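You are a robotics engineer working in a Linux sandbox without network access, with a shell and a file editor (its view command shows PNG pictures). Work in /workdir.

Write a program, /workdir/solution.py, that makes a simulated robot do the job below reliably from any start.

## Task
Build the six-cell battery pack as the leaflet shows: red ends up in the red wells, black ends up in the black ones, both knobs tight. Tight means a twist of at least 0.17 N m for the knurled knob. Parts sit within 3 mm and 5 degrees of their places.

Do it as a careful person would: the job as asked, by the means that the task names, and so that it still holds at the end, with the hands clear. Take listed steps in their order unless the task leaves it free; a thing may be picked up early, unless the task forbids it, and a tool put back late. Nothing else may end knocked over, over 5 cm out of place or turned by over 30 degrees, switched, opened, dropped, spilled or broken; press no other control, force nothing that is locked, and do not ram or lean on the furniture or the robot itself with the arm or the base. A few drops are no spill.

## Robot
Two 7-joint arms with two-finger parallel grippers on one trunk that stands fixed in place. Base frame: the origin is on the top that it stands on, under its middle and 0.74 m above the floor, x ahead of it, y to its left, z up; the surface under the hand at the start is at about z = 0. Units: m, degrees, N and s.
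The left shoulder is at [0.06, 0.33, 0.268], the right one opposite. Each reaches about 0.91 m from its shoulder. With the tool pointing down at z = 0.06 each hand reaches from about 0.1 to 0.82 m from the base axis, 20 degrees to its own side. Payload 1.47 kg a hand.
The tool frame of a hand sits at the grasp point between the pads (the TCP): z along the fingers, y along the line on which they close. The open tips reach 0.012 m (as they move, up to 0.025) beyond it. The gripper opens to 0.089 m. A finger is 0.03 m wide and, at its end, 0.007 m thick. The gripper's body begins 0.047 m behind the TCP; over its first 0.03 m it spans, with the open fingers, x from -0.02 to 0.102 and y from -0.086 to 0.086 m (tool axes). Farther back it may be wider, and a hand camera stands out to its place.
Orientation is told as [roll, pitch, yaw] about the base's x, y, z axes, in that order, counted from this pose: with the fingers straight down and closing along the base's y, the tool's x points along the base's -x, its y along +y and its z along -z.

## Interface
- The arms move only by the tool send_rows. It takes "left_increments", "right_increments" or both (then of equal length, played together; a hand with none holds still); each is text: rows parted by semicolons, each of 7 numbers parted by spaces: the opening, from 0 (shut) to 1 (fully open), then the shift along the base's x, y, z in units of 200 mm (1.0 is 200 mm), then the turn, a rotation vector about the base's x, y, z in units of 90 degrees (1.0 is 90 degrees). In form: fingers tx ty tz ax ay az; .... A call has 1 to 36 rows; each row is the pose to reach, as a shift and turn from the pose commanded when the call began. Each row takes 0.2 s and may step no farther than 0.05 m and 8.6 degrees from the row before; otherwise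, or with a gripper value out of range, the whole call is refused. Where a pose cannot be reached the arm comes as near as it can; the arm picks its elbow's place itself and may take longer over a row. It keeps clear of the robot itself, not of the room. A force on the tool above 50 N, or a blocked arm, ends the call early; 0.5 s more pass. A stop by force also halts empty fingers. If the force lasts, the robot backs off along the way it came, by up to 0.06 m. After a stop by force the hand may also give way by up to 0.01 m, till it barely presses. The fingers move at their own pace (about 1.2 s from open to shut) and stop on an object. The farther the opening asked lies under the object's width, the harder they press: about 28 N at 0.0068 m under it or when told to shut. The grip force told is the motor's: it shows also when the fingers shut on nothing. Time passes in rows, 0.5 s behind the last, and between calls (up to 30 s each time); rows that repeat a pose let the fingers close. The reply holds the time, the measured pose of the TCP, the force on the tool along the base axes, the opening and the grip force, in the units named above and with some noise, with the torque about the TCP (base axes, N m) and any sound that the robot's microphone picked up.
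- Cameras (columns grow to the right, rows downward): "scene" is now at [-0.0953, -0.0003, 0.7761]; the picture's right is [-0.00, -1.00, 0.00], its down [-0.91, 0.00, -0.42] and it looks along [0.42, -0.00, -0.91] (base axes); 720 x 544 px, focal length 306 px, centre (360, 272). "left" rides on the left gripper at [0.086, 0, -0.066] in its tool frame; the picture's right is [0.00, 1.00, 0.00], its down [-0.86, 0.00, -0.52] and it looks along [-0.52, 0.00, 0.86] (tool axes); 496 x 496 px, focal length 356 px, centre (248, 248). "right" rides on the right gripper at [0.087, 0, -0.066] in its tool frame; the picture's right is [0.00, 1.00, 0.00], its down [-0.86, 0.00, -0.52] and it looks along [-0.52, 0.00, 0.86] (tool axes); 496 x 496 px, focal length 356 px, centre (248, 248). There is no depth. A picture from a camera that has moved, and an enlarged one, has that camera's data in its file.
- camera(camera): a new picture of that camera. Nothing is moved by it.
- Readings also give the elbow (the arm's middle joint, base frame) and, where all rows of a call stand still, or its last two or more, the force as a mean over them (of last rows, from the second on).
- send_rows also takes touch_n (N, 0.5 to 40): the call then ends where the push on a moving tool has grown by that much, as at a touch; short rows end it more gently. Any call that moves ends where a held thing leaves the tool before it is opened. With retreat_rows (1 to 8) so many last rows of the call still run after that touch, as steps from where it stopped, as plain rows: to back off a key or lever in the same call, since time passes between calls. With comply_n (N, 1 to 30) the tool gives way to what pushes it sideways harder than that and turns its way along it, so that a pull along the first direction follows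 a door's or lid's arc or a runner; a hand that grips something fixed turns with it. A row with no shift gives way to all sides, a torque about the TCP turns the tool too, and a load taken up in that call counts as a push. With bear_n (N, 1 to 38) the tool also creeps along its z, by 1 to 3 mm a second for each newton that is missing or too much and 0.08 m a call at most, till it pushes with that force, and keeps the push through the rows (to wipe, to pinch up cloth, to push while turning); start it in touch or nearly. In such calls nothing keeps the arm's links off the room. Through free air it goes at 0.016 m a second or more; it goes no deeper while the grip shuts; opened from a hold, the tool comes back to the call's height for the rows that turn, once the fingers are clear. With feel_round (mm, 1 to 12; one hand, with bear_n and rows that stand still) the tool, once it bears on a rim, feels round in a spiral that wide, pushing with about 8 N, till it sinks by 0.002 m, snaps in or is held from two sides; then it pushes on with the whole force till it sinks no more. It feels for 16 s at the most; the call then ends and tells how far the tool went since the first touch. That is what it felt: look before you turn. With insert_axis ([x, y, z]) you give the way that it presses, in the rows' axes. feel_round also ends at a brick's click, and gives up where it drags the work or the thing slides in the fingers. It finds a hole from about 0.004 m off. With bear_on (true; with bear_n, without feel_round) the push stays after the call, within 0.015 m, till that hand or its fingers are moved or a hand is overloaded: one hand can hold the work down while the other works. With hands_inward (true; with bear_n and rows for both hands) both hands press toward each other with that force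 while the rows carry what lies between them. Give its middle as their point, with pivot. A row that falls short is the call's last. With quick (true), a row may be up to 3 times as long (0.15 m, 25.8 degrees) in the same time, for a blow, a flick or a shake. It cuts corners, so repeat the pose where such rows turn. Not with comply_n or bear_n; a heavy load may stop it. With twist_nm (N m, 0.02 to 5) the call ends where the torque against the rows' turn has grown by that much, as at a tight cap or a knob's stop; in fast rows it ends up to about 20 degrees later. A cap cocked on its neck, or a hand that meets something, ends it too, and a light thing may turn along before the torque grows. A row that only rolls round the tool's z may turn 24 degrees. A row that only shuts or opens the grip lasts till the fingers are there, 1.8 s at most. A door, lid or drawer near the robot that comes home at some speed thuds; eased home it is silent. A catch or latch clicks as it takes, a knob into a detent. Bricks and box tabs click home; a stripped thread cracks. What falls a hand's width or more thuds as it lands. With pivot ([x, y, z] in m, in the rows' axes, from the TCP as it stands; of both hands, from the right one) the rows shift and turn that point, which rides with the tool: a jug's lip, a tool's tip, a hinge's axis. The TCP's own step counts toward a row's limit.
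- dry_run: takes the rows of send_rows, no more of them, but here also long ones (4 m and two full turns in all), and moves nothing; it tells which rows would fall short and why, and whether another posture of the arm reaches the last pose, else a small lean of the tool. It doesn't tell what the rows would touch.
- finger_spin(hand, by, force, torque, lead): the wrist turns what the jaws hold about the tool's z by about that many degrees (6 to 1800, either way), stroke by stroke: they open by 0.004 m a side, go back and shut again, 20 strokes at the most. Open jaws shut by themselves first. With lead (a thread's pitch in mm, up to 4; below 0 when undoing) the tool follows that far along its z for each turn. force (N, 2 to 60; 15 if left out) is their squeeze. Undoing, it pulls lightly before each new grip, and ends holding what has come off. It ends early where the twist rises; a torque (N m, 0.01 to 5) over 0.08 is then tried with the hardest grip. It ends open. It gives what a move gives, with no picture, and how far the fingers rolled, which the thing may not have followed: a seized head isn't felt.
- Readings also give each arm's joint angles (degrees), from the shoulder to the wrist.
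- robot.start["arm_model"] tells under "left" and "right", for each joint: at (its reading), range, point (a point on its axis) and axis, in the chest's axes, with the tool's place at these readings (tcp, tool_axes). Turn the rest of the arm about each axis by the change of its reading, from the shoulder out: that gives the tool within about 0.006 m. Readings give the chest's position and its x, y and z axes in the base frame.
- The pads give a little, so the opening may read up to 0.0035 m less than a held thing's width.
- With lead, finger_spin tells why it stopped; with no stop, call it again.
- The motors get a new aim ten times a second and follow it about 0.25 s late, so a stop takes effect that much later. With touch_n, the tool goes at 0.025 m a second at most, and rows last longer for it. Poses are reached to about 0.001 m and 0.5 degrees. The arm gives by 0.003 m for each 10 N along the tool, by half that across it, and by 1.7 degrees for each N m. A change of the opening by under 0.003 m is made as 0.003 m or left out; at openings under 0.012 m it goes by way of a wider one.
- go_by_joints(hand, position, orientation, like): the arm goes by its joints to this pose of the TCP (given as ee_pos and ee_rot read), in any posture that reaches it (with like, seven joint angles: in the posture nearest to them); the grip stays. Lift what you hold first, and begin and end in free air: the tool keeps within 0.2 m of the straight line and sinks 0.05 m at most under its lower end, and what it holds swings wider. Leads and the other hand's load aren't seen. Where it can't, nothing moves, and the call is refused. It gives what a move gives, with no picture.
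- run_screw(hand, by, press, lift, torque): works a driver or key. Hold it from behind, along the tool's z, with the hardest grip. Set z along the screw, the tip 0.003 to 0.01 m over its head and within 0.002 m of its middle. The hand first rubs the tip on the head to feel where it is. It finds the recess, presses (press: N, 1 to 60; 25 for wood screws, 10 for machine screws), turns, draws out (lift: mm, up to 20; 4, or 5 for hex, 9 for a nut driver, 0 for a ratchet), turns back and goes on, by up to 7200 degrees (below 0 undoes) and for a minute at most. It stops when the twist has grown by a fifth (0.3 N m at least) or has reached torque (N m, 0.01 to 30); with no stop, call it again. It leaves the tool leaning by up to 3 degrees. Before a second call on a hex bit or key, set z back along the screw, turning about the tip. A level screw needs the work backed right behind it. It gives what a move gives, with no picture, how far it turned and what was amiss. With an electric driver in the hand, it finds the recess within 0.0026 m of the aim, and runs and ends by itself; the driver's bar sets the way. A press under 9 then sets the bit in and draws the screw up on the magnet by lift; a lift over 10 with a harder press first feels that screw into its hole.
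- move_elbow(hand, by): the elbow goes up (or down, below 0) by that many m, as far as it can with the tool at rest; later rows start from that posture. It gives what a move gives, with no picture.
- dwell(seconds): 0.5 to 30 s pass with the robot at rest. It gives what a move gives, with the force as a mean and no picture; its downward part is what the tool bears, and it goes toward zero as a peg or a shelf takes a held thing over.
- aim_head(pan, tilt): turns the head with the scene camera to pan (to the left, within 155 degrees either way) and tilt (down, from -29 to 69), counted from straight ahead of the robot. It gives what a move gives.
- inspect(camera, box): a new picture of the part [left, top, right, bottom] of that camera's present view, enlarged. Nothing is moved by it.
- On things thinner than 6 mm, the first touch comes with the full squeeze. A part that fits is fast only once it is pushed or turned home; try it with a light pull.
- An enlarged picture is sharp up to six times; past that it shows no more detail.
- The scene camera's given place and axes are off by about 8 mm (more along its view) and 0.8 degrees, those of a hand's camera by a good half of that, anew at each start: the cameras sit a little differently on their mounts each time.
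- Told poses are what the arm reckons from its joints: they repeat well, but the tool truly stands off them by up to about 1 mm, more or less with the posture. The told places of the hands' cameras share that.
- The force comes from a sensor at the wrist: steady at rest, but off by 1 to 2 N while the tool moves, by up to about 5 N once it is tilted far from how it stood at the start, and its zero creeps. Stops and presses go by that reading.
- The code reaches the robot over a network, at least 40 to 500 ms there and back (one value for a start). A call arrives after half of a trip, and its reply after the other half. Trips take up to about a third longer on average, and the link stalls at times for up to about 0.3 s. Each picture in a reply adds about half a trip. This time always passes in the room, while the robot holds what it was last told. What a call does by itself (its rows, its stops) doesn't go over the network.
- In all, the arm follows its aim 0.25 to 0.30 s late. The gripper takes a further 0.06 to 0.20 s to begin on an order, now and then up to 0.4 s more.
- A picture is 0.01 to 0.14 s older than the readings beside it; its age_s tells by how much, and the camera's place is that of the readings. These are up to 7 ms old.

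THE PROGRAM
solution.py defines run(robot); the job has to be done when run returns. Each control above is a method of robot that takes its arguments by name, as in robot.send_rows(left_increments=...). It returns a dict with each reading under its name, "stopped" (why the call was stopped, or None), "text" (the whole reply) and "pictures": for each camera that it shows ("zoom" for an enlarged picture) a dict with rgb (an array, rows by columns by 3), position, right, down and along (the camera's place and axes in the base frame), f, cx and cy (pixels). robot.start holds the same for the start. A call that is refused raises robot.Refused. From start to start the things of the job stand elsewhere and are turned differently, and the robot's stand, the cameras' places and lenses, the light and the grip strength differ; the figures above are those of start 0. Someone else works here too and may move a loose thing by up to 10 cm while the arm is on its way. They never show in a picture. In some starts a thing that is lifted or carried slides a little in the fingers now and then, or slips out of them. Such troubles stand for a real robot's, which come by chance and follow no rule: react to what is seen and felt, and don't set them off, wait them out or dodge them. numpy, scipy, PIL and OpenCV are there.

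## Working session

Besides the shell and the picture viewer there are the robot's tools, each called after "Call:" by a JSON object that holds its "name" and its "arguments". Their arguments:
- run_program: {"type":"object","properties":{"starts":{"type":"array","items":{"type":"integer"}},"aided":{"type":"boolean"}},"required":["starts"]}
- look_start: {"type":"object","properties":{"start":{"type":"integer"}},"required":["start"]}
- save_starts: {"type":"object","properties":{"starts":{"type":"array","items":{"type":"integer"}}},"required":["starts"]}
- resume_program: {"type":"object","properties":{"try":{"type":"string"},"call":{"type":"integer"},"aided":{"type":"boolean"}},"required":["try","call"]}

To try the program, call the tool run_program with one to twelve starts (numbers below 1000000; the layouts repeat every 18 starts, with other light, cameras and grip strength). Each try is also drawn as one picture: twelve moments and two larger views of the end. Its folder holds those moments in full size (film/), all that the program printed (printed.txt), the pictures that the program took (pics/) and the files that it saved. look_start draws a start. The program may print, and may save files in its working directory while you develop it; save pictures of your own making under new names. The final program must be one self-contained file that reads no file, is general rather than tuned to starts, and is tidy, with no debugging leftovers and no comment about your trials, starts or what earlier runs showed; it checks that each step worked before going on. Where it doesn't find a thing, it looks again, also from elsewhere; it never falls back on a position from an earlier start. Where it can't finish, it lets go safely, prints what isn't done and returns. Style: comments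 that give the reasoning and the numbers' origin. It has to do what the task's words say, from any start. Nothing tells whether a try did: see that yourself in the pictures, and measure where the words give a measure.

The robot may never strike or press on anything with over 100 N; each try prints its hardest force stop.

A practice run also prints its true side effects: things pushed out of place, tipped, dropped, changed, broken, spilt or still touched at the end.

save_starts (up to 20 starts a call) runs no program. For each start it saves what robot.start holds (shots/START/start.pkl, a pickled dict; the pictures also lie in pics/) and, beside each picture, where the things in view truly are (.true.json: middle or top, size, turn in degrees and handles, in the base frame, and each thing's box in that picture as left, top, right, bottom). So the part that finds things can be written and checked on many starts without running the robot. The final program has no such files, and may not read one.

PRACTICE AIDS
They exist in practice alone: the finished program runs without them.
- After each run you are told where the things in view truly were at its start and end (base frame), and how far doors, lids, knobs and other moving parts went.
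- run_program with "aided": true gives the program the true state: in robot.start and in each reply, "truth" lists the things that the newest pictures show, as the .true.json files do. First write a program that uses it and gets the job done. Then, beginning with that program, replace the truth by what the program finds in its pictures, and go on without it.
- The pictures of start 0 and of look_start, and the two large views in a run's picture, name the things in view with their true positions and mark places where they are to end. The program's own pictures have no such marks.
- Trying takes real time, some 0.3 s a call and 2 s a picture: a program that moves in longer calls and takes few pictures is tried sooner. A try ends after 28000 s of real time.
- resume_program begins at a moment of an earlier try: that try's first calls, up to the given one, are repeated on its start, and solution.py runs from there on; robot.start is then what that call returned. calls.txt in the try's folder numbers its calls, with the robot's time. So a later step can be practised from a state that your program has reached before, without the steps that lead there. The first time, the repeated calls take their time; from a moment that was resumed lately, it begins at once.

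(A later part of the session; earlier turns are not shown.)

Call:
{"name": "run_program", "arguments": {"starts": [25,27,61,45,43,63,38,39,46,48,51,58], "aided": true}}

```text
start 25: the program ran to its end; ended at 2612 s after 1055 calls; force stops 0; side effects: none; picture: runs/020_start25/film.png
truly, at the start (base frame, m): round cell middle [0.256, 0.181, 0.047], turned 35.0 degrees; round cell middle [0.189, 0.315, 0.01], turned 0.0 degrees; round cell middle [0.285, 0.115, 0.047], turned 10.0 degrees; round cell middle [0.355, 0.21, 0.047], turned 60.0 degrees; round cell middle [0.355, 0.15, 0.047], turned 110.0 degrees; round cell middle [0.377, -0.01, 0.047], turned 138.0 degrees; cell grid middle [0.38, -0.182, 0.019], turned -85.0 degrees; contact bridge middle [0.165, -0.16, 0.011], turned -6.0 degrees; contact bridge middle [0.239, -0.297, 0.018], turned -39.0 degrees; contact bridge middle [0.393, -0.304, 0.018], turned -19.0 degrees; pack cover middle [0.25, -0.18, 0.025], turned -90.0 degrees; knurled knob middle [0.14, 0.232, 0.007], turned -110.0 degrees; knurled knob middle [0.247, 0.102, 0.019], turned 6.0 degrees; pack leaflet middle [0.553, 0.005, 0.133], turned -93.0 degrees; cell carrier middle [0.27, -0.024, 0.063], turned -90.0 degrees; pack kit board middle [0.3, -0.03, 0.017], turned -90.0 degrees
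truly, at the end (base frame, m): round cell middle [0.258, -0.055, 0.051], turned -125.0 degrees; round cell middle [0.258, -0.03, 0.051], turned -13.0 degrees; round cell middle [0.283, -0.055, 0.051], turned 36.0 degrees; round cell middle [0.283, -0.005, 0.051], turned 78.0 degrees; round cell middle [0.258, -0.004, 0.051], turned 167.0 degrees; cell grid middle [0.27, -0.029, 0.083], turned -90.0 degrees; pack cover middle [0.27, -0.029, 0.105], turned -90.0 degrees; knurled knob middle [0.35, -0.13, 0.019], turned 24.0 degrees; knurled knob middle [0.27, 0.018, 0.115], turned 173.0 degrees; ball bearing middle [0.245, -0.66, 0.023], turned -90.0 degrees; brass spacer middle [0.34, -0.66, 0.024], turned -90.0 degrees; motor jig middle [0.28, -0.8, 0.043], turned -90.0 degrees; blue plug middle [0.362, 0.648, 0.008], turned 180.0 degrees; stator parts board middle [0.3, -0.61, 0.017], turned -90.0 degrees; wound stator middle [0.331, -0.581, 0.025], turned -55.0 degrees; ball bearing middle [0.245, -0.555, 0.023], turned -90.0 degrees

start 27: the program ran to its end; ended at 1208 s after 572 calls; force stops 0; side effects: none; picture: runs/020_start27/film.png
truly, at the start (base frame, m): round cell middle [0.448, 0.292, 0.047], turned 144.0 degrees; round cell middle [0.255, 0.096, 0.047], turned 55.0 degrees; round cell middle [0.335, 0.165, 0.047], turned 10.0 degrees; round cell middle [0.405, 0.26, 0.047], turned 60.0 degrees; round cell middle [0.405, 0.2, 0.047], turned 110.0 degrees; round cell middle [0.446, 0.02, 0.047], turned 40.0 degrees; cell grid middle [0.405, -0.13, 0.019], turned -90.0 degrees; contact bridge middle [0.278, -0.295, 0.016], turned -5.0 degrees; contact bridge middle [0.328, -0.237, 0.018], turned -31.0 degrees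; contact bridge middle [0.451, -0.304, 0.011], turned 75.0 degrees; pack cover middle [0.3, -0.13, 0.025], turned -90.0 degrees; knurled knob middle [0.347, 0.125, 0.019], turned 162.0 degrees; knurled knob middle [0.222, -0.043, 0.013], turned -159.0 degrees; pack leaflet middle [0.598, 0.013, 0.133], turned -91.0 degrees; cell carrier middle [0.32, 0.027, 0.063], turned -90.0 degrees; pack kit board middle [0.35, 0.02, 0.017], turned -90.0 degrees
truly, at the end (base frame, m): round cell middle [0.307, -0.004, 0.051], turned 56.0 degrees; round cell middle [0.332, -0.005, 0.051], turned -145.0 degrees; round cell middle [0.332, 0.045, 0.051], turned -93.0 degrees; round cell middle [0.307, 0.02, 0.051], turned 0.0 degrees; round cell middle [0.307, 0.045, 0.051], turned -35.0 degrees; cell grid middle [0.32, 0.021, 0.083], turned -90.0 degrees; contact bridge middle [0.32, 0.02, 0.093], turned -90.0 degrees; contact bridge middle [0.319, 0.046, 0.093], turned 90.0 degrees; contact bridge middle [0.32, -0.004, 0.093], turned -89.0 degrees; pack cover middle [0.366, -0.053, 0.06], turned -46.0 degrees; knurled knob middle [0.347, 0.125, 0.019], turned 162.0 degrees; knurled knob middle [0.222, -0.043, 0.013], turned -158.0 degrees; motor jig middle [0.33, -0.75, 0.043], turned -90.0 degrees; ball bearing middle [0.295, -0.61, 0.023], turned -90.0 degrees; pack leaflet middle [0.598, 0.013, 0.133], turned -91.0 degrees; brass spacer middle [0.39, -0.61, 0.024], turned -90.0 degrees

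start 61: the program ran to its end; ended at 2729 s after 1059 calls; force stops 0; side effects: none; picture: runs/020_start61/film.png
truly, at the start (base frame, m): round cell middle [0.256, 0.181, 0.047], turned 35.0 degrees; round cell middle [0.189, 0.315, 0.01], turned 0.0 degrees; round cell middle [0.285, 0.115, 0.047], turned 10.0 degrees; round cell middle [0.355, 0.21, 0.047], turned 60.0 degrees; round cell middle [0.355, 0.15, 0.047], turned 110.0 degrees; round cell middle [0.377, -0.01, 0.047], turned 138.0 degrees; cell grid middle [0.38, -0.182, 0.019], turned -85.0 degrees; contact bridge middle [0.165, -0.16, 0.011], turned -6.0 degrees; contact bridge middle [0.239, -0.297, 0.018], turned -39.0 degrees; contact bridge middle [0.393, -0.304, 0.018], turned -19.0 degrees; pack cover middle [0.25, -0.18, 0.025], turned -90.0 degrees; knurled knob middle [0.14, 0.232, 0.007], turned -110.0 degrees; knurled knob middle [0.247, 0.102, 0.019], turned 6.0 degrees; pack leaflet middle [0.553, 0.006, 0.133], turned -93.0 degrees; cell carrier middle [0.27, -0.023, 0.063], turned -90.0 degrees; pack kit board middle [0.3, -0.03, 0.017], turned -90.0 degrees
truly, at the end (base frame, m): round cell middle [0.258, -0.004, 0.051], turned 34.0 degrees; round cell middle [0.257, -0.055, 0.051], turned 83.0 degrees; round cell middle [0.258, -0.029, 0.051], turned 88.0 degrees; round cell middle [0.283, -0.004, 0.051], turned 146.0 degrees; cell grid middle [0.27, -0.03, 0.083], turned -90.0 degrees; pack cover middle [0.27, -0.029, 0.106], turned -90.0 degrees; knurled knob middle [0.35, -0.13, 0.019], turned -27.0 degrees; knurled knob middle [0.27, 0.019, 0.115], turned -124.0 degrees; ball bearing middle [0.245, -0.66, 0.023], turned -90.0 degrees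; brass spacer middle [0.34, -0.66, 0.024], turned -90.0 degrees; motor jig middle [0.28, -0.8, 0.043], turned -90.0 degrees; blue plug middle [0.362, 0.648, 0.008], turned -180.0 degrees; stator parts board middle [0.3, -0.61, 0.017], turned -90.0 degrees; wound stator middle [0.331, -0.581, 0.025], turned -55.0 degrees; ball bearing middle [0.245, -0.555, 0.023], turned -90.0 degrees; red lead middle [0.242, 0.9, 0.003]

start 45: the program ran to its end; ended at 154 s after 53 calls; force stops 0; side effects: none; picture: runs/020_start45/film.png
truly, at the start (base frame, m): round cell middle [0.448, 0.292, 0.047], turned 144.0 degrees; round cell middle [0.255, 0.096, 0.047], turned 55.0 degrees; round cell middle [0.335, 0.165, 0.047], turned 10.0 degrees; round cell middle [0.405, 0.26, 0.047], turned 60.0 degrees; round cell middle [0.405, 0.2, 0.047], turned 110.0 degrees; round cell middle [0.446, 0.02, 0.047], turned 40.0 degrees; cell grid middle [0.405, -0.13, 0.019], turned -90.0 degrees; contact bridge middle [0.278, -0.296, 0.016], turned -5.0 degrees; contact bridge middle [0.328, -0.237, 0.018], turned -31.0 degrees; contact bridge middle [0.451, -0.304, 0.011], turned 75.0 degrees; pack cover middle [0.3, -0.13, 0.025], turned -90.0 degrees; knurled knob middle [0.347, 0.125, 0.019], turned 162.0 degrees; knurled knob middle [0.222, -0.043, 0.013], turned -159.0 degrees; pack leaflet middle [0.598, 0.012, 0.133], turned -91.0 degrees; cell carrier middle [0.32, 0.027, 0.063], turned -90.0 degrees; pack kit board middle [0.35, 0.02, 0.017], turned -90.0 degrees
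truly, at the end (base frame, m): round cell middle [0.448, 0.292, 0.047], turned 144.0 degrees; round cell middle [0.255, 0.096, 0.047], turned 55.0 degrees; round cell middle [0.335, 0.165, 0.047], turned 10.0 degrees; round cell middle [0.405, 0.26, 0.047], turned 60.0 degrees; round cell middle [0.405, 0.2, 0.047], turned 110.0 degrees; round cell middle [0.446, 0.02, 0.047], turned 40.0 degrees; cell grid middle [0.405, -0.13, 0.019], turned -90.0 degrees; contact bridge middle [0.278, -0.296, 0.016], turned -5.0 degrees; contact bridge middle [0.328, -0.237, 0.018], turned -31.0 degrees; contact bridge middle [0.451, -0.304, 0.011], turned 75.0 degrees; pack cover middle [0.3, -0.13, 0.025], turned -90.0 degrees; knurled knob middle [0.347, 0.125, 0.019], turned 162.0 degrees; knurled knob middle [0.222, -0.043, 0.013], turned -159.0 degrees; motor jig middle [0.33, -0.75, 0.043], turned -90.0 degrees; red plug middle [0.292, 0.709, 0.007], turned 180.0 degrees; yellow plug middle [0.332, 0.77, 0.006], turned 180.0 degrees

start 43: the program ran to its end; ended at 2418 s after 936 calls; force stops 0; side effects: none; picture: runs/020_start43/film.png
truly, at the start (base frame, m): round cell middle [0.256, 0.181, 0.047], turned 35.0 degrees; round cell middle [0.189, 0.315, 0.01], turned 0.0 degrees; round cell middle [0.285, 0.115, 0.047], turned 10.0 degrees; round cell middle [0.355, 0.21, 0.047], turned 60.0 degrees; round cell middle [0.355, 0.15, 0.047], turned 110.0 degrees; round cell middle [0.377, -0.01, 0.047], turned 138.0 degrees; cell grid middle [0.38, -0.182, 0.019], turned -85.0 degrees; contact bridge middle [0.165, -0.16, 0.011], turned -6.0 degrees; contact bridge middle [0.239, -0.297, 0.018], turned -39.0 degrees; contact bridge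 middle [0.393, -0.304, 0.018], turned -19.0 degrees; pack cover middle [0.25, -0.18, 0.025], turned -90.0 degrees; knurled knob middle [0.14, 0.232, 0.007], turned -110.0 degrees; knurled knob middle [0.247, 0.102, 0.019], turned 6.0 degrees; cell carrier middle [0.27, -0.024, 0.063], turned -90.0 degrees; pack kit board middle [0.3, -0.03, 0.017], turned -90.0 degrees; pack leaflet middle [0.553, 0.005, 0.133], turned -93.0 degrees
truly, at the end (base frame, m): round cell middle [0.257, -0.005, 0.051], turned 97.0 degrees; round cell middle [0.282, -0.055, 0.051], turned 44.0 degrees; round cell middle [0.283, -0.005, 0.051], turned 121.0 degrees; round cell middle [0.257, -0.03, 0.051], turned 146.0 degrees; round cell middle [0.282, -0.03, 0.051], turned -133.0 degrees; cell grid middle [0.27, -0.03, 0.083], turned -90.0 degrees; pack cover middle [0.269, -0.03, 0.104], turned -90.0 degrees; knurled knob middle [0.039, 0.194, 0.007], turned -95.0 degrees; knurled knob middle [0.27, 0.018, 0.115], turned -167.0 degrees; ball bearing middle [0.245, -0.66, 0.023], turned -90.0 degrees; brass spacer middle [0.34, -0.66, 0.024], turned -90.0 degrees; motor jig middle [0.28, -0.8, 0.043], turned -90.0 degrees; cell carrier middle [0.27, -0.024, 0.063], turned -90.0 degrees; stator parts board middle [0.3, -0.61, 0.017], turned -90.0 degrees; wound stator middle [0.331, -0.581, 0.025], turned -55.0 degrees; ball bearing middle [0.245, -0.555, 0.023], turned -90.0 degrees

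start 63: the program ran to its end; ended at 1417 s after 541 calls; force stops 0; side effects: none; picture: runs/020_start63/film.png
truly, at the start (base frame, m): round cell middle [0.448, 0.292, 0.047], turned 144.0 degrees; round cell middle [0.255, 0.096, 0.047], turned 55.0 degrees; round cell middle [0.335, 0.165, 0.047], turned 10.0 degrees; round cell middle [0.405, 0.26, 0.047], turned 60.0 degrees; round cell middle [0.405, 0.2, 0.047], turned 110.0 degrees; round cell middle [0.446, 0.02, 0.047], turned 40.0 degrees; cell grid middle [0.405, -0.13, 0.019], turned -90.0 degrees; contact bridge middle [0.278, -0.295, 0.016], turned -5.0 degrees; contact bridge middle [0.328, -0.237, 0.018], turned -31.0 degrees; contact bridge middle [0.451, -0.304, 0.011], turned 75.0 degrees; pack cover middle [0.3, -0.13, 0.025], turned -90.0 degrees; knurled knob middle [0.347, 0.125, 0.019], turned 162.0 degrees; knurled knob middle [0.222, -0.043, 0.013], turned -159.0 degrees; cell carrier middle [0.32, 0.027, 0.063], turned -90.0 degrees; pack kit board middle [0.35, 0.02, 0.017], turned -90.0 degrees; pack leaflet middle [0.598, 0.013, 0.133], turned -91.0 degrees
truly, at the end (base frame, m): round cell middle [0.308, 0.045, 0.051], turned 84.0 degrees; round cell middle [0.307, -0.005, 0.051], turned -51.0 degrees; round cell middle [0.308, 0.02, 0.051], turned -147.0 degrees; round cell middle [0.332, 0.045, 0.051], turned -90.0 degrees; round cell middle [0.333, -0.005, 0.051], turned -27.0 degrees; round cell middle [0.333, 0.02, 0.051], turned 25.0 degrees; cell grid middle [0.32, 0.02, 0.083], turned -90.0 degrees; pack cover middle [0.32, 0.02, 0.104], turned -90.0 degrees; knurled knob middle [0.32, 0.068, 0.115], turned -110.0 degrees; knurled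 knob middle [0.32, -0.028, 0.115], turned -128.0 degrees; motor jig middle [0.33, -0.75, 0.043], turned -90.0 degrees; ball bearing middle [0.295, -0.61, 0.023], turned -90.0 degrees; brass spacer middle [0.39, -0.61, 0.024], turned -90.0 degrees; blue plug middle [0.412, 0.698, 0.008], turned -180.0 degrees; stator parts board middle [0.35, -0.56, 0.017], turned -90.0 degrees; ball bearing middle [0.295, -0.505, 0.023], turned -90.0 degrees

start 38: the program ran to its end; ended at 1580 s after 634 calls; force stops 0; side effects: none; picture: runs/020_start38/film.png
truly, at the start (base frame, m): round cell middle [0.26, 0.267, 0.047], turned -60.0 degrees; round cell middle [0.14, 0.161, 0.01], turned -92.0 degrees; round cell middle [0.285, 0.115, 0.047], turned 10.0 degrees; round cell middle [0.355, 0.21, 0.047], turned 60.0 degrees; round cell middle [0.355, 0.15, 0.047], turned 110.0 degrees; round cell middle [0.394, 0.134, 0.047], turned 103.0 degrees; cell grid middle [0.355, -0.18, 0.019], turned -90.0 degrees; contact bridge middle [0.171, -0.124, 0.014], turned 136.0 degrees; contact bridge middle [0.308, -0.344, 0.016], turned 18.0 degrees; contact bridge middle [0.362, -0.277, 0.018], turned -121.0 degrees; pack cover middle [0.25, -0.18, 0.025], turned -90.0 degrees; knurled knob middle [0.211, 0.293, 0.012], turned -166.0 degrees; knurled knob middle [0.209, -0.007, 0.019], turned 110.0 degrees; pack leaflet middle [0.56, -0.096, 0.133], turned -88.0 degrees; cell carrier middle [0.27, -0.023, 0.063], turned -90.0 degrees; pack kit board middle [0.3, -0.03, 0.017], turned -90.0 degrees
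truly, at the end (base frame, m): round cell middle [0.258, -0.03, 0.051], turned -98.0 degrees; round cell middle [0.282, -0.055, 0.051], turned 142.0 degrees; round cell middle [0.257, -0.004, 0.051], turned 28.0 degrees; cell grid middle [0.27, -0.03, 0.083], turned -91.0 degrees; pack cover middle [0.27, -0.03, 0.104], turned -91.0 degrees; knurled knob middle [0.27, -0.078, 0.115], turned 162.0 degrees; knurled knob middle [0.27, 0.018, 0.115], turned 148.0 degrees; ball bearing middle [0.245, -0.66, 0.023], turned -90.0 degrees; brass spacer middle [0.34, -0.66, 0.024], turned -90.0 degrees; motor jig middle [0.28, -0.8, 0.043], turned -90.0 degrees; stator parts board middle [0.3, -0.61, 0.017], turned -90.0 degrees; wound stator middle [0.331, -0.581, 0.025], turned -55.0 degrees; ball bearing middle [0.245, -0.555, 0.023], turned -90.0 degrees; red lead middle [0.242, 0.9, 0.003]; axle collar middle [0.245, -0.945, 0.022], turned -90.0 degrees; motor leaflet middle [0.569, -0.8, 0.133], turned -90.0 degrees

start 39: the program ran to its end; ended at 1654 s after 646 calls; force stops 0; side effects: none; picture: runs/020_start39/film.png
truly, at the start (base frame, m): round cell middle [0.399, 0.311, 0.047], turned -8.0 degrees; round cell middle [0.137, 0.232, 0.01], turned -94.0 degrees; round cell middle [0.285, 0.165, 0.047], turned 10.0 degrees; round cell middle [0.355, 0.26, 0.047], turned 60.0 degrees; round cell middle [0.355, 0.2, 0.047], turned 110.0 degrees; round cell middle [0.356, -0.035, 0.047], turned 13.0 degrees; cell grid middle [0.355, -0.13, 0.019], turned -90.0 degrees; contact bridge middle [0.19, -0.219, 0.018], turned -123.0 degrees; contact bridge middle [0.166, -0.114, 0.006], turned 1.0 degrees; contact bridge middle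 [0.179, -0.026, 0.016], turned 82.0 degrees; pack cover middle [0.25, -0.13, 0.025], turned -90.0 degrees; knurled knob middle [0.29, 0.119, 0.019], turned -122.0 degrees; knurled knob middle [0.212, 0.023, 0.019], turned 149.0 degrees; pack leaflet middle [0.538, 0.064, 0.133], turned -91.0 degrees; cell carrier middle [0.27, 0.027, 0.063], turned -90.0 degrees; pack kit board middle [0.3, 0.02, 0.017], turned -90.0 degrees
truly, at the end (base frame, m): round cell middle [0.258, 0.045, 0.051], turned -58.0 degrees; round cell middle [0.257, -0.005, 0.051], turned -144.0 degrees; round cell middle [0.282, 0.045, 0.051], turned 46.0 degrees; round cell middle [0.258, 0.019, 0.051], turned 124.0 degrees; cell grid middle [0.27, 0.02, 0.083], turned -90.0 degrees; pack cover middle [0.269, 0.02, 0.104], turned -90.0 degrees; knurled knob middle [0.27, 0.068, 0.115], turned -37.0 degrees; knurled knob middle [0.27, -0.028, 0.115], turned -36.0 degrees; motor jig middle [0.28, -0.75, 0.043], turned -90.0 degrees; ball bearing middle [0.245, -0.61, 0.023], turned -90.0 degrees; blue plug middle [0.362, 0.698, 0.008], turned 180.0 degrees; brass spacer middle [0.34, -0.61, 0.024], turned -90.0 degrees; axle collar middle [0.245, -0.895, 0.022], turned -90.0 degrees; stator parts board middle [0.3, -0.56, 0.017], turned -90.0 degrees; green plug middle [0.202, 0.889, 0.006], turned 180.0 degrees; wound stator middle [0.331, -0.531, 0.025], turned -55.0 degrees

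start 46: the program ran to its end; ended at 1386 s after 558 calls; force stops 0; side effects: none; picture: runs/020_start46/film.png
truly, at the start (base frame, m): round cell middle [0.24, 0.316, 0.047], turned -133.0 degrees; round cell middle [0.269, 0.121, 0.047], turned 42.0 degrees; round cell middle [0.335, 0.165, 0.047], turned 10.0 degrees; round cell middle [0.405, 0.26, 0.047], turned 60.0 degrees; round cell middle [0.405, 0.2, 0.047], turned 110.0 degrees; round cell middle [0.38, 0.006, 0.047], turned -116.0 degrees; cell grid middle [0.405, -0.13, 0.019], turned -90.0 degrees; contact bridge middle [0.256, -0.017, 0.018], turned -47.0 degrees; contact bridge middle [0.212, -0.212, 0.011], turned 177.0 degrees; contact bridge middle [0.356, -0.253, 0.018], turned 81.0 degrees; pack cover middle [0.3, -0.13, 0.025], turned -90.0 degrees; knurled knob middle [0.222, 0.229, 0.014], turned -142.0 degrees; knurled knob middle [0.427, 0.313, 0.019], turned 76.0 degrees; pack leaflet middle [0.598, 0.029, 0.133], turned -89.0 degrees; cell carrier middle [0.32, 0.027, 0.063], turned -90.0 degrees; pack kit board middle [0.35, 0.02, 0.017], turned -90.0 degrees
truly, at the end (base frame, m): round cell middle [0.307, -0.005, 0.051], turned 170.0 degrees; round cell middle [0.308, 0.045, 0.051], turned 25.0 degrees; round cell middle [0.307, 0.02, 0.051], turned 60.0 degrees; round cell middle [0.333, -0.006, 0.051], turned 53.0 degrees; round cell middle [0.333, 0.045, 0.051], turned 109.0 degrees; round cell middle [0.332, 0.02, 0.051], turned -147.0 degrees; cell grid middle [0.32, 0.02, 0.083], turned -91.0 degrees; pack cover middle [0.32, 0.02, 0.104], turned -91.0 degrees; knurled knob middle [0.319, -0.028, 0.115], turned -80.0 degrees; knurled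 knob middle [0.32, 0.068, 0.115], turned 160.0 degrees; motor jig middle [0.33, -0.75, 0.043], turned -90.0 degrees; ball bearing middle [0.295, -0.61, 0.023], turned -90.0 degrees; blue plug middle [0.412, 0.698, 0.008], turned -180.0 degrees; brass spacer middle [0.39, -0.61, 0.024], turned -90.0 degrees; stator parts board middle [0.35, -0.56, 0.017], turned -90.0 degrees; ball bearing middle [0.295, -0.505, 0.023], turned -90.0 degrees

start 48: the program ran to its end; ended at 1308 s after 523 calls; force stops 0; side effects: none; picture: runs/020_start48/film.png
truly, at the start (base frame, m): round cell middle [0.241, 0.025, 0.047], turned -102.0 degrees; round cell middle [0.194, 0.107, 0.01], turned -93.0 degrees; round cell middle [0.335, 0.115, 0.047], turned 10.0 degrees; round cell middle [0.405, 0.21, 0.047], turned 60.0 degrees; round cell middle [0.405, 0.15, 0.047], turned 110.0 degrees; round cell middle [0.439, -0.204, 0.047], turned 27.0 degrees; cell grid middle [0.414, -0.017, 0.019], turned 96.0 degrees; contact bridge middle [0.265, -0.355, 0.011], turned 96.0 degrees; contact bridge middle [0.385, -0.321, 0.018], turned 118.0 degrees; contact bridge middle [0.419, -0.261, 0.018], turned -8.0 degrees; pack cover middle [0.3, -0.18, 0.025], turned -90.0 degrees; knurled knob middle [0.279, 0.091, 0.019], turned -115.0 degrees; knurled knob middle [0.265, 0.187, 0.019], turned -74.0 degrees; cell carrier middle [0.32, -0.023, 0.063], turned -90.0 degrees; pack kit board middle [0.35, -0.03, 0.017], turned -90.0 degrees; pack leaflet middle [0.598, 0.044, 0.133], turned -87.0 degrees
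truly, at the end (base frame, m): round cell middle [0.308, -0.004, 0.051], turned 119.0 degrees; round cell middle [0.307, -0.054, 0.051], turned -106.0 degrees; round cell middle [0.307, -0.029, 0.051], turned -72.0 degrees; round cell middle [0.332, -0.055, 0.051], turned -15.0 degrees; cell grid middle [0.32, -0.029, 0.083], turned 89.0 degrees; pack cover middle [0.32, -0.03, 0.104], turned -90.0 degrees; knurled knob middle [0.32, -0.078, 0.115], turned 49.0 degrees; knurled knob middle [0.32, 0.018, 0.115], turned -131.0 degrees; ball bearing middle [0.295, -0.66, 0.023], turned -90.0 degrees; yellow plug middle [0.332, 0.72, 0.006], turned -180.0 degrees; motor jig middle [0.33, -0.8, 0.043], turned -90.0 degrees; brass spacer middle [0.39, -0.66, 0.024], turned -90.0 degrees; stator parts board middle [0.35, -0.61, 0.017], turned -90.0 degrees; ball bearing middle [0.295, -0.555, 0.023], turned -90.0 degrees; blue plug middle [0.412, 0.648, 0.008], turned -180.0 degrees; wound stator middle [0.381, -0.581, 0.025], turned -55.0 degrees

start 51: the program ran to its end; ended at 1519 s after 611 calls; force stops 0; side effects: none; picture: runs/020_start51/film.png
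truly, at the start (base frame, m): round cell middle [0.305, 0.24, 0.047], turned 89.0 degrees; round cell middle [0.302, 0.185, 0.047], turned -164.0 degrees; round cell middle [0.335, 0.115, 0.047], turned 10.0 degrees; round cell middle [0.405, 0.21, 0.047], turned 60.0 degrees; round cell middle [0.405, 0.15, 0.047], turned 110.0 degrees; round cell middle [0.431, -0.044, 0.047], turned 100.0 degrees; cell grid middle [0.405, -0.18, 0.019], turned -90.0 degrees; contact bridge middle [0.432, -0.348, 0.014], turned -124.0 degrees; contact bridge middle [0.285, -0.324, 0.018], turned 134.0 degrees; contact bridge middle [0.232, -0.141, 0.018], turned -27.0 degrees; pack cover middle [0.3, -0.18, 0.025], turned -90.0 degrees; knurled knob middle [0.393, 0.296, 0.012], turned -4.0 degrees; knurled knob middle [0.255, -0.058, 0.019], turned 132.0 degrees; cell carrier middle [0.32, -0.023, 0.063], turned -90.0 degrees; pack leaflet middle [0.604, 0.038, 0.133], turned -89.0 degrees; pack kit board middle [0.35, -0.03, 0.017], turned -90.0 degrees
truly, at the end (base frame, m): round cell middle [0.307, -0.055, 0.051], turned 155.0 degrees; round cell middle [0.332, -0.03, 0.051], turned -87.0 degrees; round cell middle [0.332, -0.005, 0.051], turned 67.0 degrees; round cell middle [0.332, -0.055, 0.051], turned 24.0 degrees; round cell middle [0.307, -0.03, 0.051], turned 110.0 degrees; round cell middle [0.307, -0.005, 0.051], turned 134.0 degrees; cell grid middle [0.32, -0.03, 0.083], turned -90.0 degrees; pack cover middle [0.32, -0.031, 0.104], turned -90.0 degrees; knurled knob middle [0.32, -0.078, 0.115], turned -67.0 degrees; knurled knob middle [0.32, 0.018, 0.115], turned 170.0 degrees; ball bearing middle [0.295, -0.66, 0.023], turned -90.0 degrees; motor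 jig middle [0.33, -0.8, 0.043], turned -90.0 degrees; yellow plug middle [0.332, 0.72, 0.006], turned 180.0 degrees; brass spacer middle [0.39, -0.66, 0.024], turned -90.0 degrees; stator parts board middle [0.35, -0.61, 0.017], turned -90.0 degrees; ball bearing middle [0.295, -0.555, 0.023], turned -90.0 degrees

start 58: the program ran to its end; ended at 1450 s after 577 calls; force stops 0; side effects: none; picture: runs/020_start58/film.png
truly, at the start (base frame, m): round cell middle [0.195, 0.33, 0.01], turned 90.0 degrees; round cell middle [0.302, 0.326, 0.047], turned 30.0 degrees; round cell middle [0.335, 0.165, 0.047], turned 10.0 degrees; round cell middle [0.405, 0.26, 0.047], turned 60.0 degrees; round cell middle [0.405, 0.2, 0.047], turned 110.0 degrees; round cell middle [0.427, 0.105, 0.047], turned 84.0 degrees; cell grid middle [0.405, -0.13, 0.019], turned -90.0 degrees; contact bridge middle [0.277, -0.227, 0.018], turned 6.0 degrees; contact bridge middle [0.236, -0.006, 0.018], turned -87.0 degrees; contact bridge middle [0.334, -0.302, 0.011], turned -100.0 degrees; pack cover middle [0.3, -0.13, 0.025], turned -90.0 degrees; knurled knob middle [0.266, 0.156, 0.019], turned -98.0 degrees; knurled knob middle [0.336, 0.125, 0.019], turned 80.0 degrees; pack leaflet middle [0.611, -0.001, 0.133], turned -89.0 degrees; cell carrier middle [0.32, 0.027, 0.063], turned -90.0 degrees; pack kit board middle [0.35, 0.02, 0.017], turned -90.0 degrees
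truly, at the end (base frame, m): round cell middle [0.308, -0.005, 0.051], turned 16.0 degrees; round cell middle [0.308, 0.045, 0.051], turned 155.0 degrees; round cell middle [0.307, 0.02, 0.051], turned -142.0 degrees; round cell middle [0.333, 0.045, 0.051], turned -74.0 degrees; round cell middle [0.332, -0.006, 0.051], turned -55.0 degrees; round cell middle [0.332, 0.02, 0.051], turned 58.0 degrees; cell grid middle [0.32, 0.02, 0.083], turned -90.0 degrees; pack cover middle [0.32, 0.019, 0.104], turned -91.0 degrees; knurled knob middle [0.32, 0.068, 0.115], turned -147.0 degrees; knurled knob middle [0.32, -0.028, 0.115], turned 164.0 degrees; motor jig middle [0.33, -0.75, 0.043], turned -90.0 degrees; ball bearing middle [0.295, -0.61, 0.023], turned -90.0 degrees; brass spacer middle [0.39, -0.61, 0.024], turned -90.0 degrees; blue plug middle [0.412, 0.698, 0.008], turned 180.0 degrees; stator parts board middle [0.35, -0.56, 0.017], turned -90.0 degrees; ball bearing middle [0.295, -0.505, 0.023], turned -90.0 degrees
```

```bash
cd /workdir; cat dev/sum.sh; for s in 25 27 61 45 43 63; do echo "== $s"; grep -E "TROUBLE|PRINT|CRASH|ABORT|GAVE|nudged|STAGE" runs/020_start$s/log.txt | cut -c1-200; done
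```

```text
#!/bin/bash
# summary of runs: dev/sum.sh 014
for d in /workdir/runs/$1_*; do L=$d/log.txt; echo "== $(basename $d): done $(grep -c ' DONE' $L) pecks $(grep -c ' peck' $L) stage $(grep -c ' STAGE' $L) $(tail -1 $L)"; grep -E "${2:-TROUBLE|CRASH|GAVE|ABORT|Error|dragged|PRINT N}" $L | cut -c1-${3:-170}; done
== 25
 251.3 STAGE cell l c13.6 w21 gap3 at[ 8. -0. 28.] lean+19/-14 yaw84 -> (350 -10 t89) lean+20/+0 yaw-118
 315.5 STAGE cell r c14.7 w21 gap6 at[16.  0. 19.] lean-19/+0 yaw-118 -> (331 -310 t0) lean+69/+0 yaw104
 651.4 nudged [-28.   0.   0.] [ 1.1 -0.3 -0.4]
 860.8 STAGE bridge l c11.6 w47 gap6 at[-12.   0.  21.] lean+9/+0 yaw174 -> (351 -130 t24) lean+43/+0 yaw60
 943.7 TROUBLE the bridge has moved
1324.3 STAGE knob l c11.0 w24 gap6 at[ 8.  0. 23.] lean-30/+0 yaw-29 -> (351 -130 t168) lean-18/+0 yaw-56
1383.2 STAGE knob r c6.4 w24 gap6 at[-0.  0. 22.] lean+0/+0 yaw-44 -> (351 -130 t180) lean+0/+0 yaw-51
1442.7 STAGE knob r c6.4 w24 gap6 at[ 0. -0. 22.] lean+0/+0 yaw-44 -> (351 -130 t180) lean+0/+0 yaw-47
1508.8 STAGE knob r c6.7 w24 gap6 at[ 0. -0. 22.] lean+0/+0 yaw53 -> (351 -150 t180) lean-3/+0 yaw50
1552.5 STAGE knob r c6.4 w24 gap6 at[-0. -0. 22.] lean+0/+0 yaw-60 -> (351 -130 t180) lean+0/+0 yaw-34
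1607.0 STAGE knob r c6.3 w24 gap6 at[ 0.  0. 22.] lean+0/+0 yaw-45 -> (351 -130 t180) lean+0/+0 yaw-51
1672.1 STAGE knob r c6.3 w24 gap6 at[ 0.  0. 22.] lean+0/+0 yaw-45 -> (351 -130 t180) lean+0/+0 yaw-48
1735.7 STAGE knob r c6.7 w24 gap6 at[ 0.  0. 24.] lean+0/+1 yaw73 -> (351 -150 t180) lean-3/+0 yaw41
1778.5 STAGE knob r c7.2 w24 gap6 at[ 4.  0. 24.] lean+0/+0 yaw-28 -> (351 -170 t180) lean-9/+0 yaw61
1827.5 STAGE knob r c6.5 w24 gap6 at[ 0. -0. 24.] lean+0/+0 yaw-60 -> (351 -130 t180) lean+0/+0 yaw-31
1879.6 STAGE knob r c6.3 w24 gap6 at[ 0.  0. 22.] lean+0/+0 yaw-44 -> (351 -130 t180) lean+0/+0 yaw-48
1945.6 STAGE knob r c6.8 w24 gap6 at[-0.  0. 24.] lean+0/+0 yaw53 -> (351 -150 t180) lean-3/+0 yaw49
1990.0 STAGE knob r c6.5 w24 gap6 at[ 0.  0. 24.] lean+0/+0 yaw-59 -> (351 -130 t180) lean+0/+0 yaw-32
2043.6 STAGE knob r c6.3 w24 gap6 at[-0.  0. 22.] lean+0/+0 yaw-44 -> (351 -130 t180) lean+0/+0 yaw-43
2101.3 STAGE knob r c6.3 w24 gap6 at[ 0.  0. 22.] lean+0/+0 yaw-44 -> (351 -130 t180) lean+0/+0 yaw-44
2159.8 STAGE knob r c6.3 w24 gap6 at[-0.  0. 22.] lean+0/+0 yaw-44 -> (351 -130 t180) lean+0/+0 yaw-46
2226.8 STAGE knob r c6.3 w24 gap6 at[-0. -0. 22.] lean+0/+0 yaw-44 -> (351 -130 t180) lean+0/+0 yaw-45
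2291.2 STAGE knob r c6.3 w24 gap6 at[ 0. -0. 22.] lean+0/+0 yaw-44 -> (351 -130 t180) lean+0/+0 yaw-48
2355.9 STAGE knob r c6.8 w24 gap6 at[ 0. -0. 24.] lean+0/+1 yaw68 -> (351 -130 t180) lean-4/+0 yaw94
2402.0 STAGE knob r c6.4 w24 gap6 at[-0. -0. 22.] lean+0/+0 yaw-44 -> (351 -130 t180) lean+0/+0 yaw-46
2454.2 STAGE knob r c6.3 w24 gap6 at[ 0. -0. 22.] lean+0/+0 yaw-45 -> (351 -130 t180) lean+0/+0 yaw-43
2519.5 STAGE knob r c6.7 w24 gap6 at[-0. -0. 24.] lean+0/+0 yaw45 -> (351 -150 t180) lean-3/+0 yaw42
2567.9 STAGE knob r c6.4 w24 gap6 at[-0. -0. 22.] lean+0/+0 yaw-60 -> (351 -130 t180) lean+0/+0 yaw-31
2605.8 PRINT Stopped: a knob could not be put in.
2605.8 GAVE UP a knob could not be put in
2612.1 PRINT Not done: knob 2
== 27
 564.4 STAGE bridge r c7.8 w22 gap6 at[ 6.  0. 28.] lean-39/-8 yaw-89 -> (399 -100 t0) lean-10/+0 yaw60
 683.0 STAGE bridge r c6.7 w47 gap6 at[ 0.  0. 26.] lean-29/+0 yaw-105 -> (399 -80 t11) lean+13/+0 yaw90
 844.0 TROUBLE the left arm was stopped on its way: stopped in row 10 (left hand): the held thing left the tool; the commanded pose is now the measured one
 872.4 TROUBLE the cover is not where it was seen
 933.8 TROUBLE the cover is not where it was seen
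 957.6 TROUBLE the cover is not where it was seen
 975.3 TROUBLE the cover is not where it was seen
 992.2 TROUBLE the cover is not where it was seen
1012.0 TROUBLE the cover is not where it was seen
1032.4 TROUBLE the cover is not where it was seen
1190.4 TROUBLE no cover was found
1207.9 TROUBLE the cover is not where it was seen
1207.9 ABORT
== 61
 256.3 STAGE cell l c13.2 w21 gap3 at[-8. -0. 28.] lean-19/+14 yaw-95 -> (349 -10 t89) lean-19/+0 yaw73
 333.6 STAGE cell r c13.3 w21 gap3 at[ 7. -0. 23.] lean-28/+14 yaw-114 -> (349 -10 t0) lean+60/+0 yaw98
 512.5 TROUBLE the left arm was stopped on its way: stopped in row 8 (left hand): the held thing left the tool; the commanded pose is now the measured one
 726.6 nudged [-28.   0.   0.] [ 0.1 -0.3  0.2]
 952.4 STAGE bridge r c9.6 w47 gap6 at[-8.  0. 26.] lean+49/+0 yaw-6 -> (349 -150 t0) lean-8/+0 yaw89
1213.6 TROUBLE the left arm was stopped on its way: stopped in row 14 (left hand): the held thing left the tool; the commanded pose is now the measured one
1458.3 STAGE knob l c10.7 w24 gap6 at[ 8.  0. 23.] lean-30/+0 yaw-29 -> (349 -130 t168) lean-18/+0 yaw-58
1517.1 STAGE knob r c6.3 w24 gap6 at[-0. -0. 22.] lean+0/+0 yaw105 -> (349 -130 t180) lean+0/+0 yaw-42
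1576.8 STAGE knob r c6.5 w24 gap6 at[-0.  0. 24.] lean+0/+0 yaw105 -> (349 -130 t180) lean+0/+0 yaw100
1618.1 STAGE knob r c6.4 w24 gap6 at[ 0. -0. 22.] lean+0/+0 yaw105 -> (349 -130 t180) lean+0/+0 yaw-46
1647.8 TROUBLE the right arm was stopped on its way: stopped in row 27 (right hand): the held thing left the tool; the commanded pose is now the measured one
1679.2 STAGE knob r c6.4 w24 gap6 at[-0. -0. 22.] lean+0/+0 yaw105 -> (349 -130 t180) lean+0/+0 yaw-46
1738.9 STAGE knob r c6.3 w24 gap6 at[-0. -0. 22.] lean+0/+0 yaw105 -> (349 -130 t180) lean+0/+0 yaw-46
1795.5 STAGE knob r c6.5 w24 gap6 at[ 0. -0. 24.] lean+0/+0 yaw105 -> (349 -130 t180) lean+0/+0 yaw100
1841.0 STAGE knob r c6.4 w24 gap6 at[-0.  0. 22.] lean+0/+0 yaw105 -> (349 -130 t180) lean+0/+0 yaw-46
1910.0 STAGE knob r c6.3 w24 gap6 at[-0. -0. 22.] lean+0/+0 yaw105 -> (349 -130 t180) lean+0/+0 yaw-45
1971.8 STAGE knob r c6.3 w24 gap6 at[-0. -0. 22.] lean+0/+0 yaw105 -> (349 -130 t180) lean+0/+0 yaw-47
2035.0 STAGE knob r c6.6 w24 gap6 at[ 0.  0. 24.] lean+0/+0 yaw-34 -> (349 -130 t180) lean-4/+0 yaw-35
2090.1 STAGE knob r c6.5 w24 gap6 at[-0.  0. 24.] lean+0/+0 yaw105 -> (349 -130 t180) lean+0/+0 yaw-47
2156.2 STAGE knob r c6.3 w24 gap6 at[ 0.  0. 22.] lean+0/+0 yaw105 -> (349 -130 t180) lean+0/+0 yaw-44
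2218.4 STAGE knob r c6.3 w24 gap6 at[-0.  0. 22.] lean+0/+0 yaw104 -> (349 -130 t180) lean+0/+0 yaw-44
2282.4 STAGE knob r c6.3 w24 gap6 at[ 0.  0. 22.] lean+0/+0 yaw105 -> (349 -130 t180) lean+0/+0 yaw-43
2297.2 TROUBLE the knob has moved
2314.7 STAGE knob r c6.6 w24 gap6 at[-0. -0. 22.] lean+0/+0 yaw90 -> (349 -130 t180) lean+0/+0 yaw92
2377.4 STAGE knob r c6.4 w24 gap6 at[-0.  0. 22.] lean+0/+0 yaw105 -> (349 -130 t180) lean+0/+0 yaw-49
2432.9 STAGE knob r c6.5 w24 gap6 at[-0.  0. 24.] lean+0/+0 yaw105 -> (349 -130 t180) lean+0/+0 yaw-48
2496.9 STAGE knob r c6.3 w24 gap6 at[ 0. -0. 22.] lean+0/+0 yaw105 -> (349 -130 t180) lean+0/+0 yaw-44
2553.7 STAGE knob r c6.3 w24 gap6 at[ 0.  0. 22.] lean+0/+0 yaw105 -> (349 -130 t180) lean+0/+0 yaw-45
2620.7 STAGE knob r c6.3 w24 gap6 at[-0. -0. 22.] lean+0/+0 yaw105 -> (349 -130 t180) lean+0/+0 yaw-46
2677.8 STAGE knob r c6.5 w24 gap6 at[-0. -0. 24.] lean+0/+0 yaw105 -> (349 -130 t180) lean+0/+0 yaw-48
2721.6 PRINT Stopped: a knob could not be put in.
2721.6 GAVE UP a knob could not be put in
2729.1 PRINT Not done: knob 2
== 45
  65.1 TROUBLE the left camera could not be trued
 109.2 TROUBLE the left camera could not be trued
 153.3 PRINT Stopped: the left camera could not be trued.
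 153.3 GAVE UP the left camera could not be trued
 153.3 PRINT Not done: the whole pack
== 43
 290.1 nudged [ 0. 35.  0.] [0.3 0.  0.4]
 309.2 STAGE cell l c22.9 w21 gap6 at[-4.  0. 40.] lean+69/+0 yaw-89 -> (349 9 t0) lean-20/+0 yaw-49
 659.6 nudged [-28.   0.   0.] [-0.2 -0.2 -0.3]
 878.8 STAGE bridge l c11.6 w47 gap6 at[-12.   0.  21.] lean+9/+0 yaw174 -> (349 9 t24) lean+41/+0 yaw-119
1121.6 TROUBLE the left arm was stopped on its way: stopped in row 6 (left hand): the held thing left the tool; the commanded pose is now the measured one
1398.5 nudged [-17.5 -30.3   0. ] [0.6 0.5 0.6]
1472.8 nudged [ 0. 35.  0.] [0.3 0.5 1. ]
1529.1 nudged [-30.3 -17.5   0. ] [0.4 0.1 1.2]
1570.5 TROUBLE the left arm was stopped on its way: stopped in row 12 (left hand): the arm was blocked (arm near the robot's body); the commanded pose is now the measured one
1623.3 nudged [-30.3 -17.5   0. ] [0.5 0.7 1. ]
1663.4 TROUBLE the left arm was stopped on its way: stopped in row 11 (left hand): the arm was blocked (arm near the robot's body); the commanded pose is now the measured one
1687.7 STAGE knob l c13.3 w24 gap6 at[ 8.  0. 25.] lean-29/+0 yaw-30 -> (349 -150 t23) lean+16/+0 yaw-126
1703.7 TROUBLE the knob has moved
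1762.3 nudged [-30.3 -17.5   0. ] [0.7 1.  0.6]
1817.9 nudged [-30.3 -17.5   0. ] [0.5 0.5 1.1]
1884.2 nudged [17.5 30.3  0. ] [-0.1  0.   1.4]
1949.8 nudged [-30.3 -17.5   0. ] [ 0.1 -0.1  1.3]
2006.4 STAGE knob l c14.4 w24 gap6 at[-8. -0. 23.] lean+40/+0 yaw149 -> (349 -130 t24) lean-10/+0 yaw-56
2023.0 TROUBLE the knob has moved
2096.8 TROUBLE the left arm fell short of a pose
2168.8 STAGE knob l c13.6 w24 gap6 at[-8. -0. 23.] lean+40/+0 yaw146 -> (349 -130 t23) lean-9/+0 yaw-64
2185.3 TROUBLE the knob has moved
2241.5 STAGE knob l c13.9 w24 gap6 at[-8.  0. 23.] lean+39/+0 yaw149 -> (349 -130 t23) lean-9/+0 yaw-70
2258.0 TROUBLE the knob has moved
2322.1 STAGE knob l c18.2 w24 gap6 at[-8.  0. 22.] lean+50/+0 yaw148 -> (349 -130 t24) lean+0/+0 yaw-43
2344.0 TROUBLE the knob has moved
2401.3 STAGE knob l c14.0 w24 gap6 at[-4. -0. 23.] lean+40/+0 yaw146 -> (349 -130 t23) lean-10/+0 yaw-70
2417.9 TROUBLE the knob has moved
2417.9 ABORT
== 63
 549.3 STAGE bridge r c7.8 w22 gap6 at[ 6.  0. 28.] lean-39/-8 yaw-88 -> (400 -99 t0) lean-10/+0 yaw60
 652.4 STAGE bridge r c6.7 w47 gap6 at[-0.  0. 26.] lean-29/+0 yaw-104 -> (400 -79 t11) lean+13/+0 yaw90
 867.8 STAGE knob l c7.4 w24 gap6 at[ 8.  0. 22.] lean+0/+0 yaw-59 -> (400 -79 t0) lean+0/+0 yaw-1
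 919.0 STAGE knob r c8.8 w24 gap6 at[-12.  -0.  22.] lean+0/+0 yaw-178 -> (400 -159 t11) lean+33/+0 yaw62
1408.7 TROUBLE the knob on the stud cannot be reached
1408.7 TROUBLE the knob on the stud cannot be reached
1408.7 PRINT Stopped: the knob on the stud cannot be reached.
1408.7 GAVE UP the knob on the stud cannot be reached
1416.5 PRINT Not done: the last check of the knobs
```

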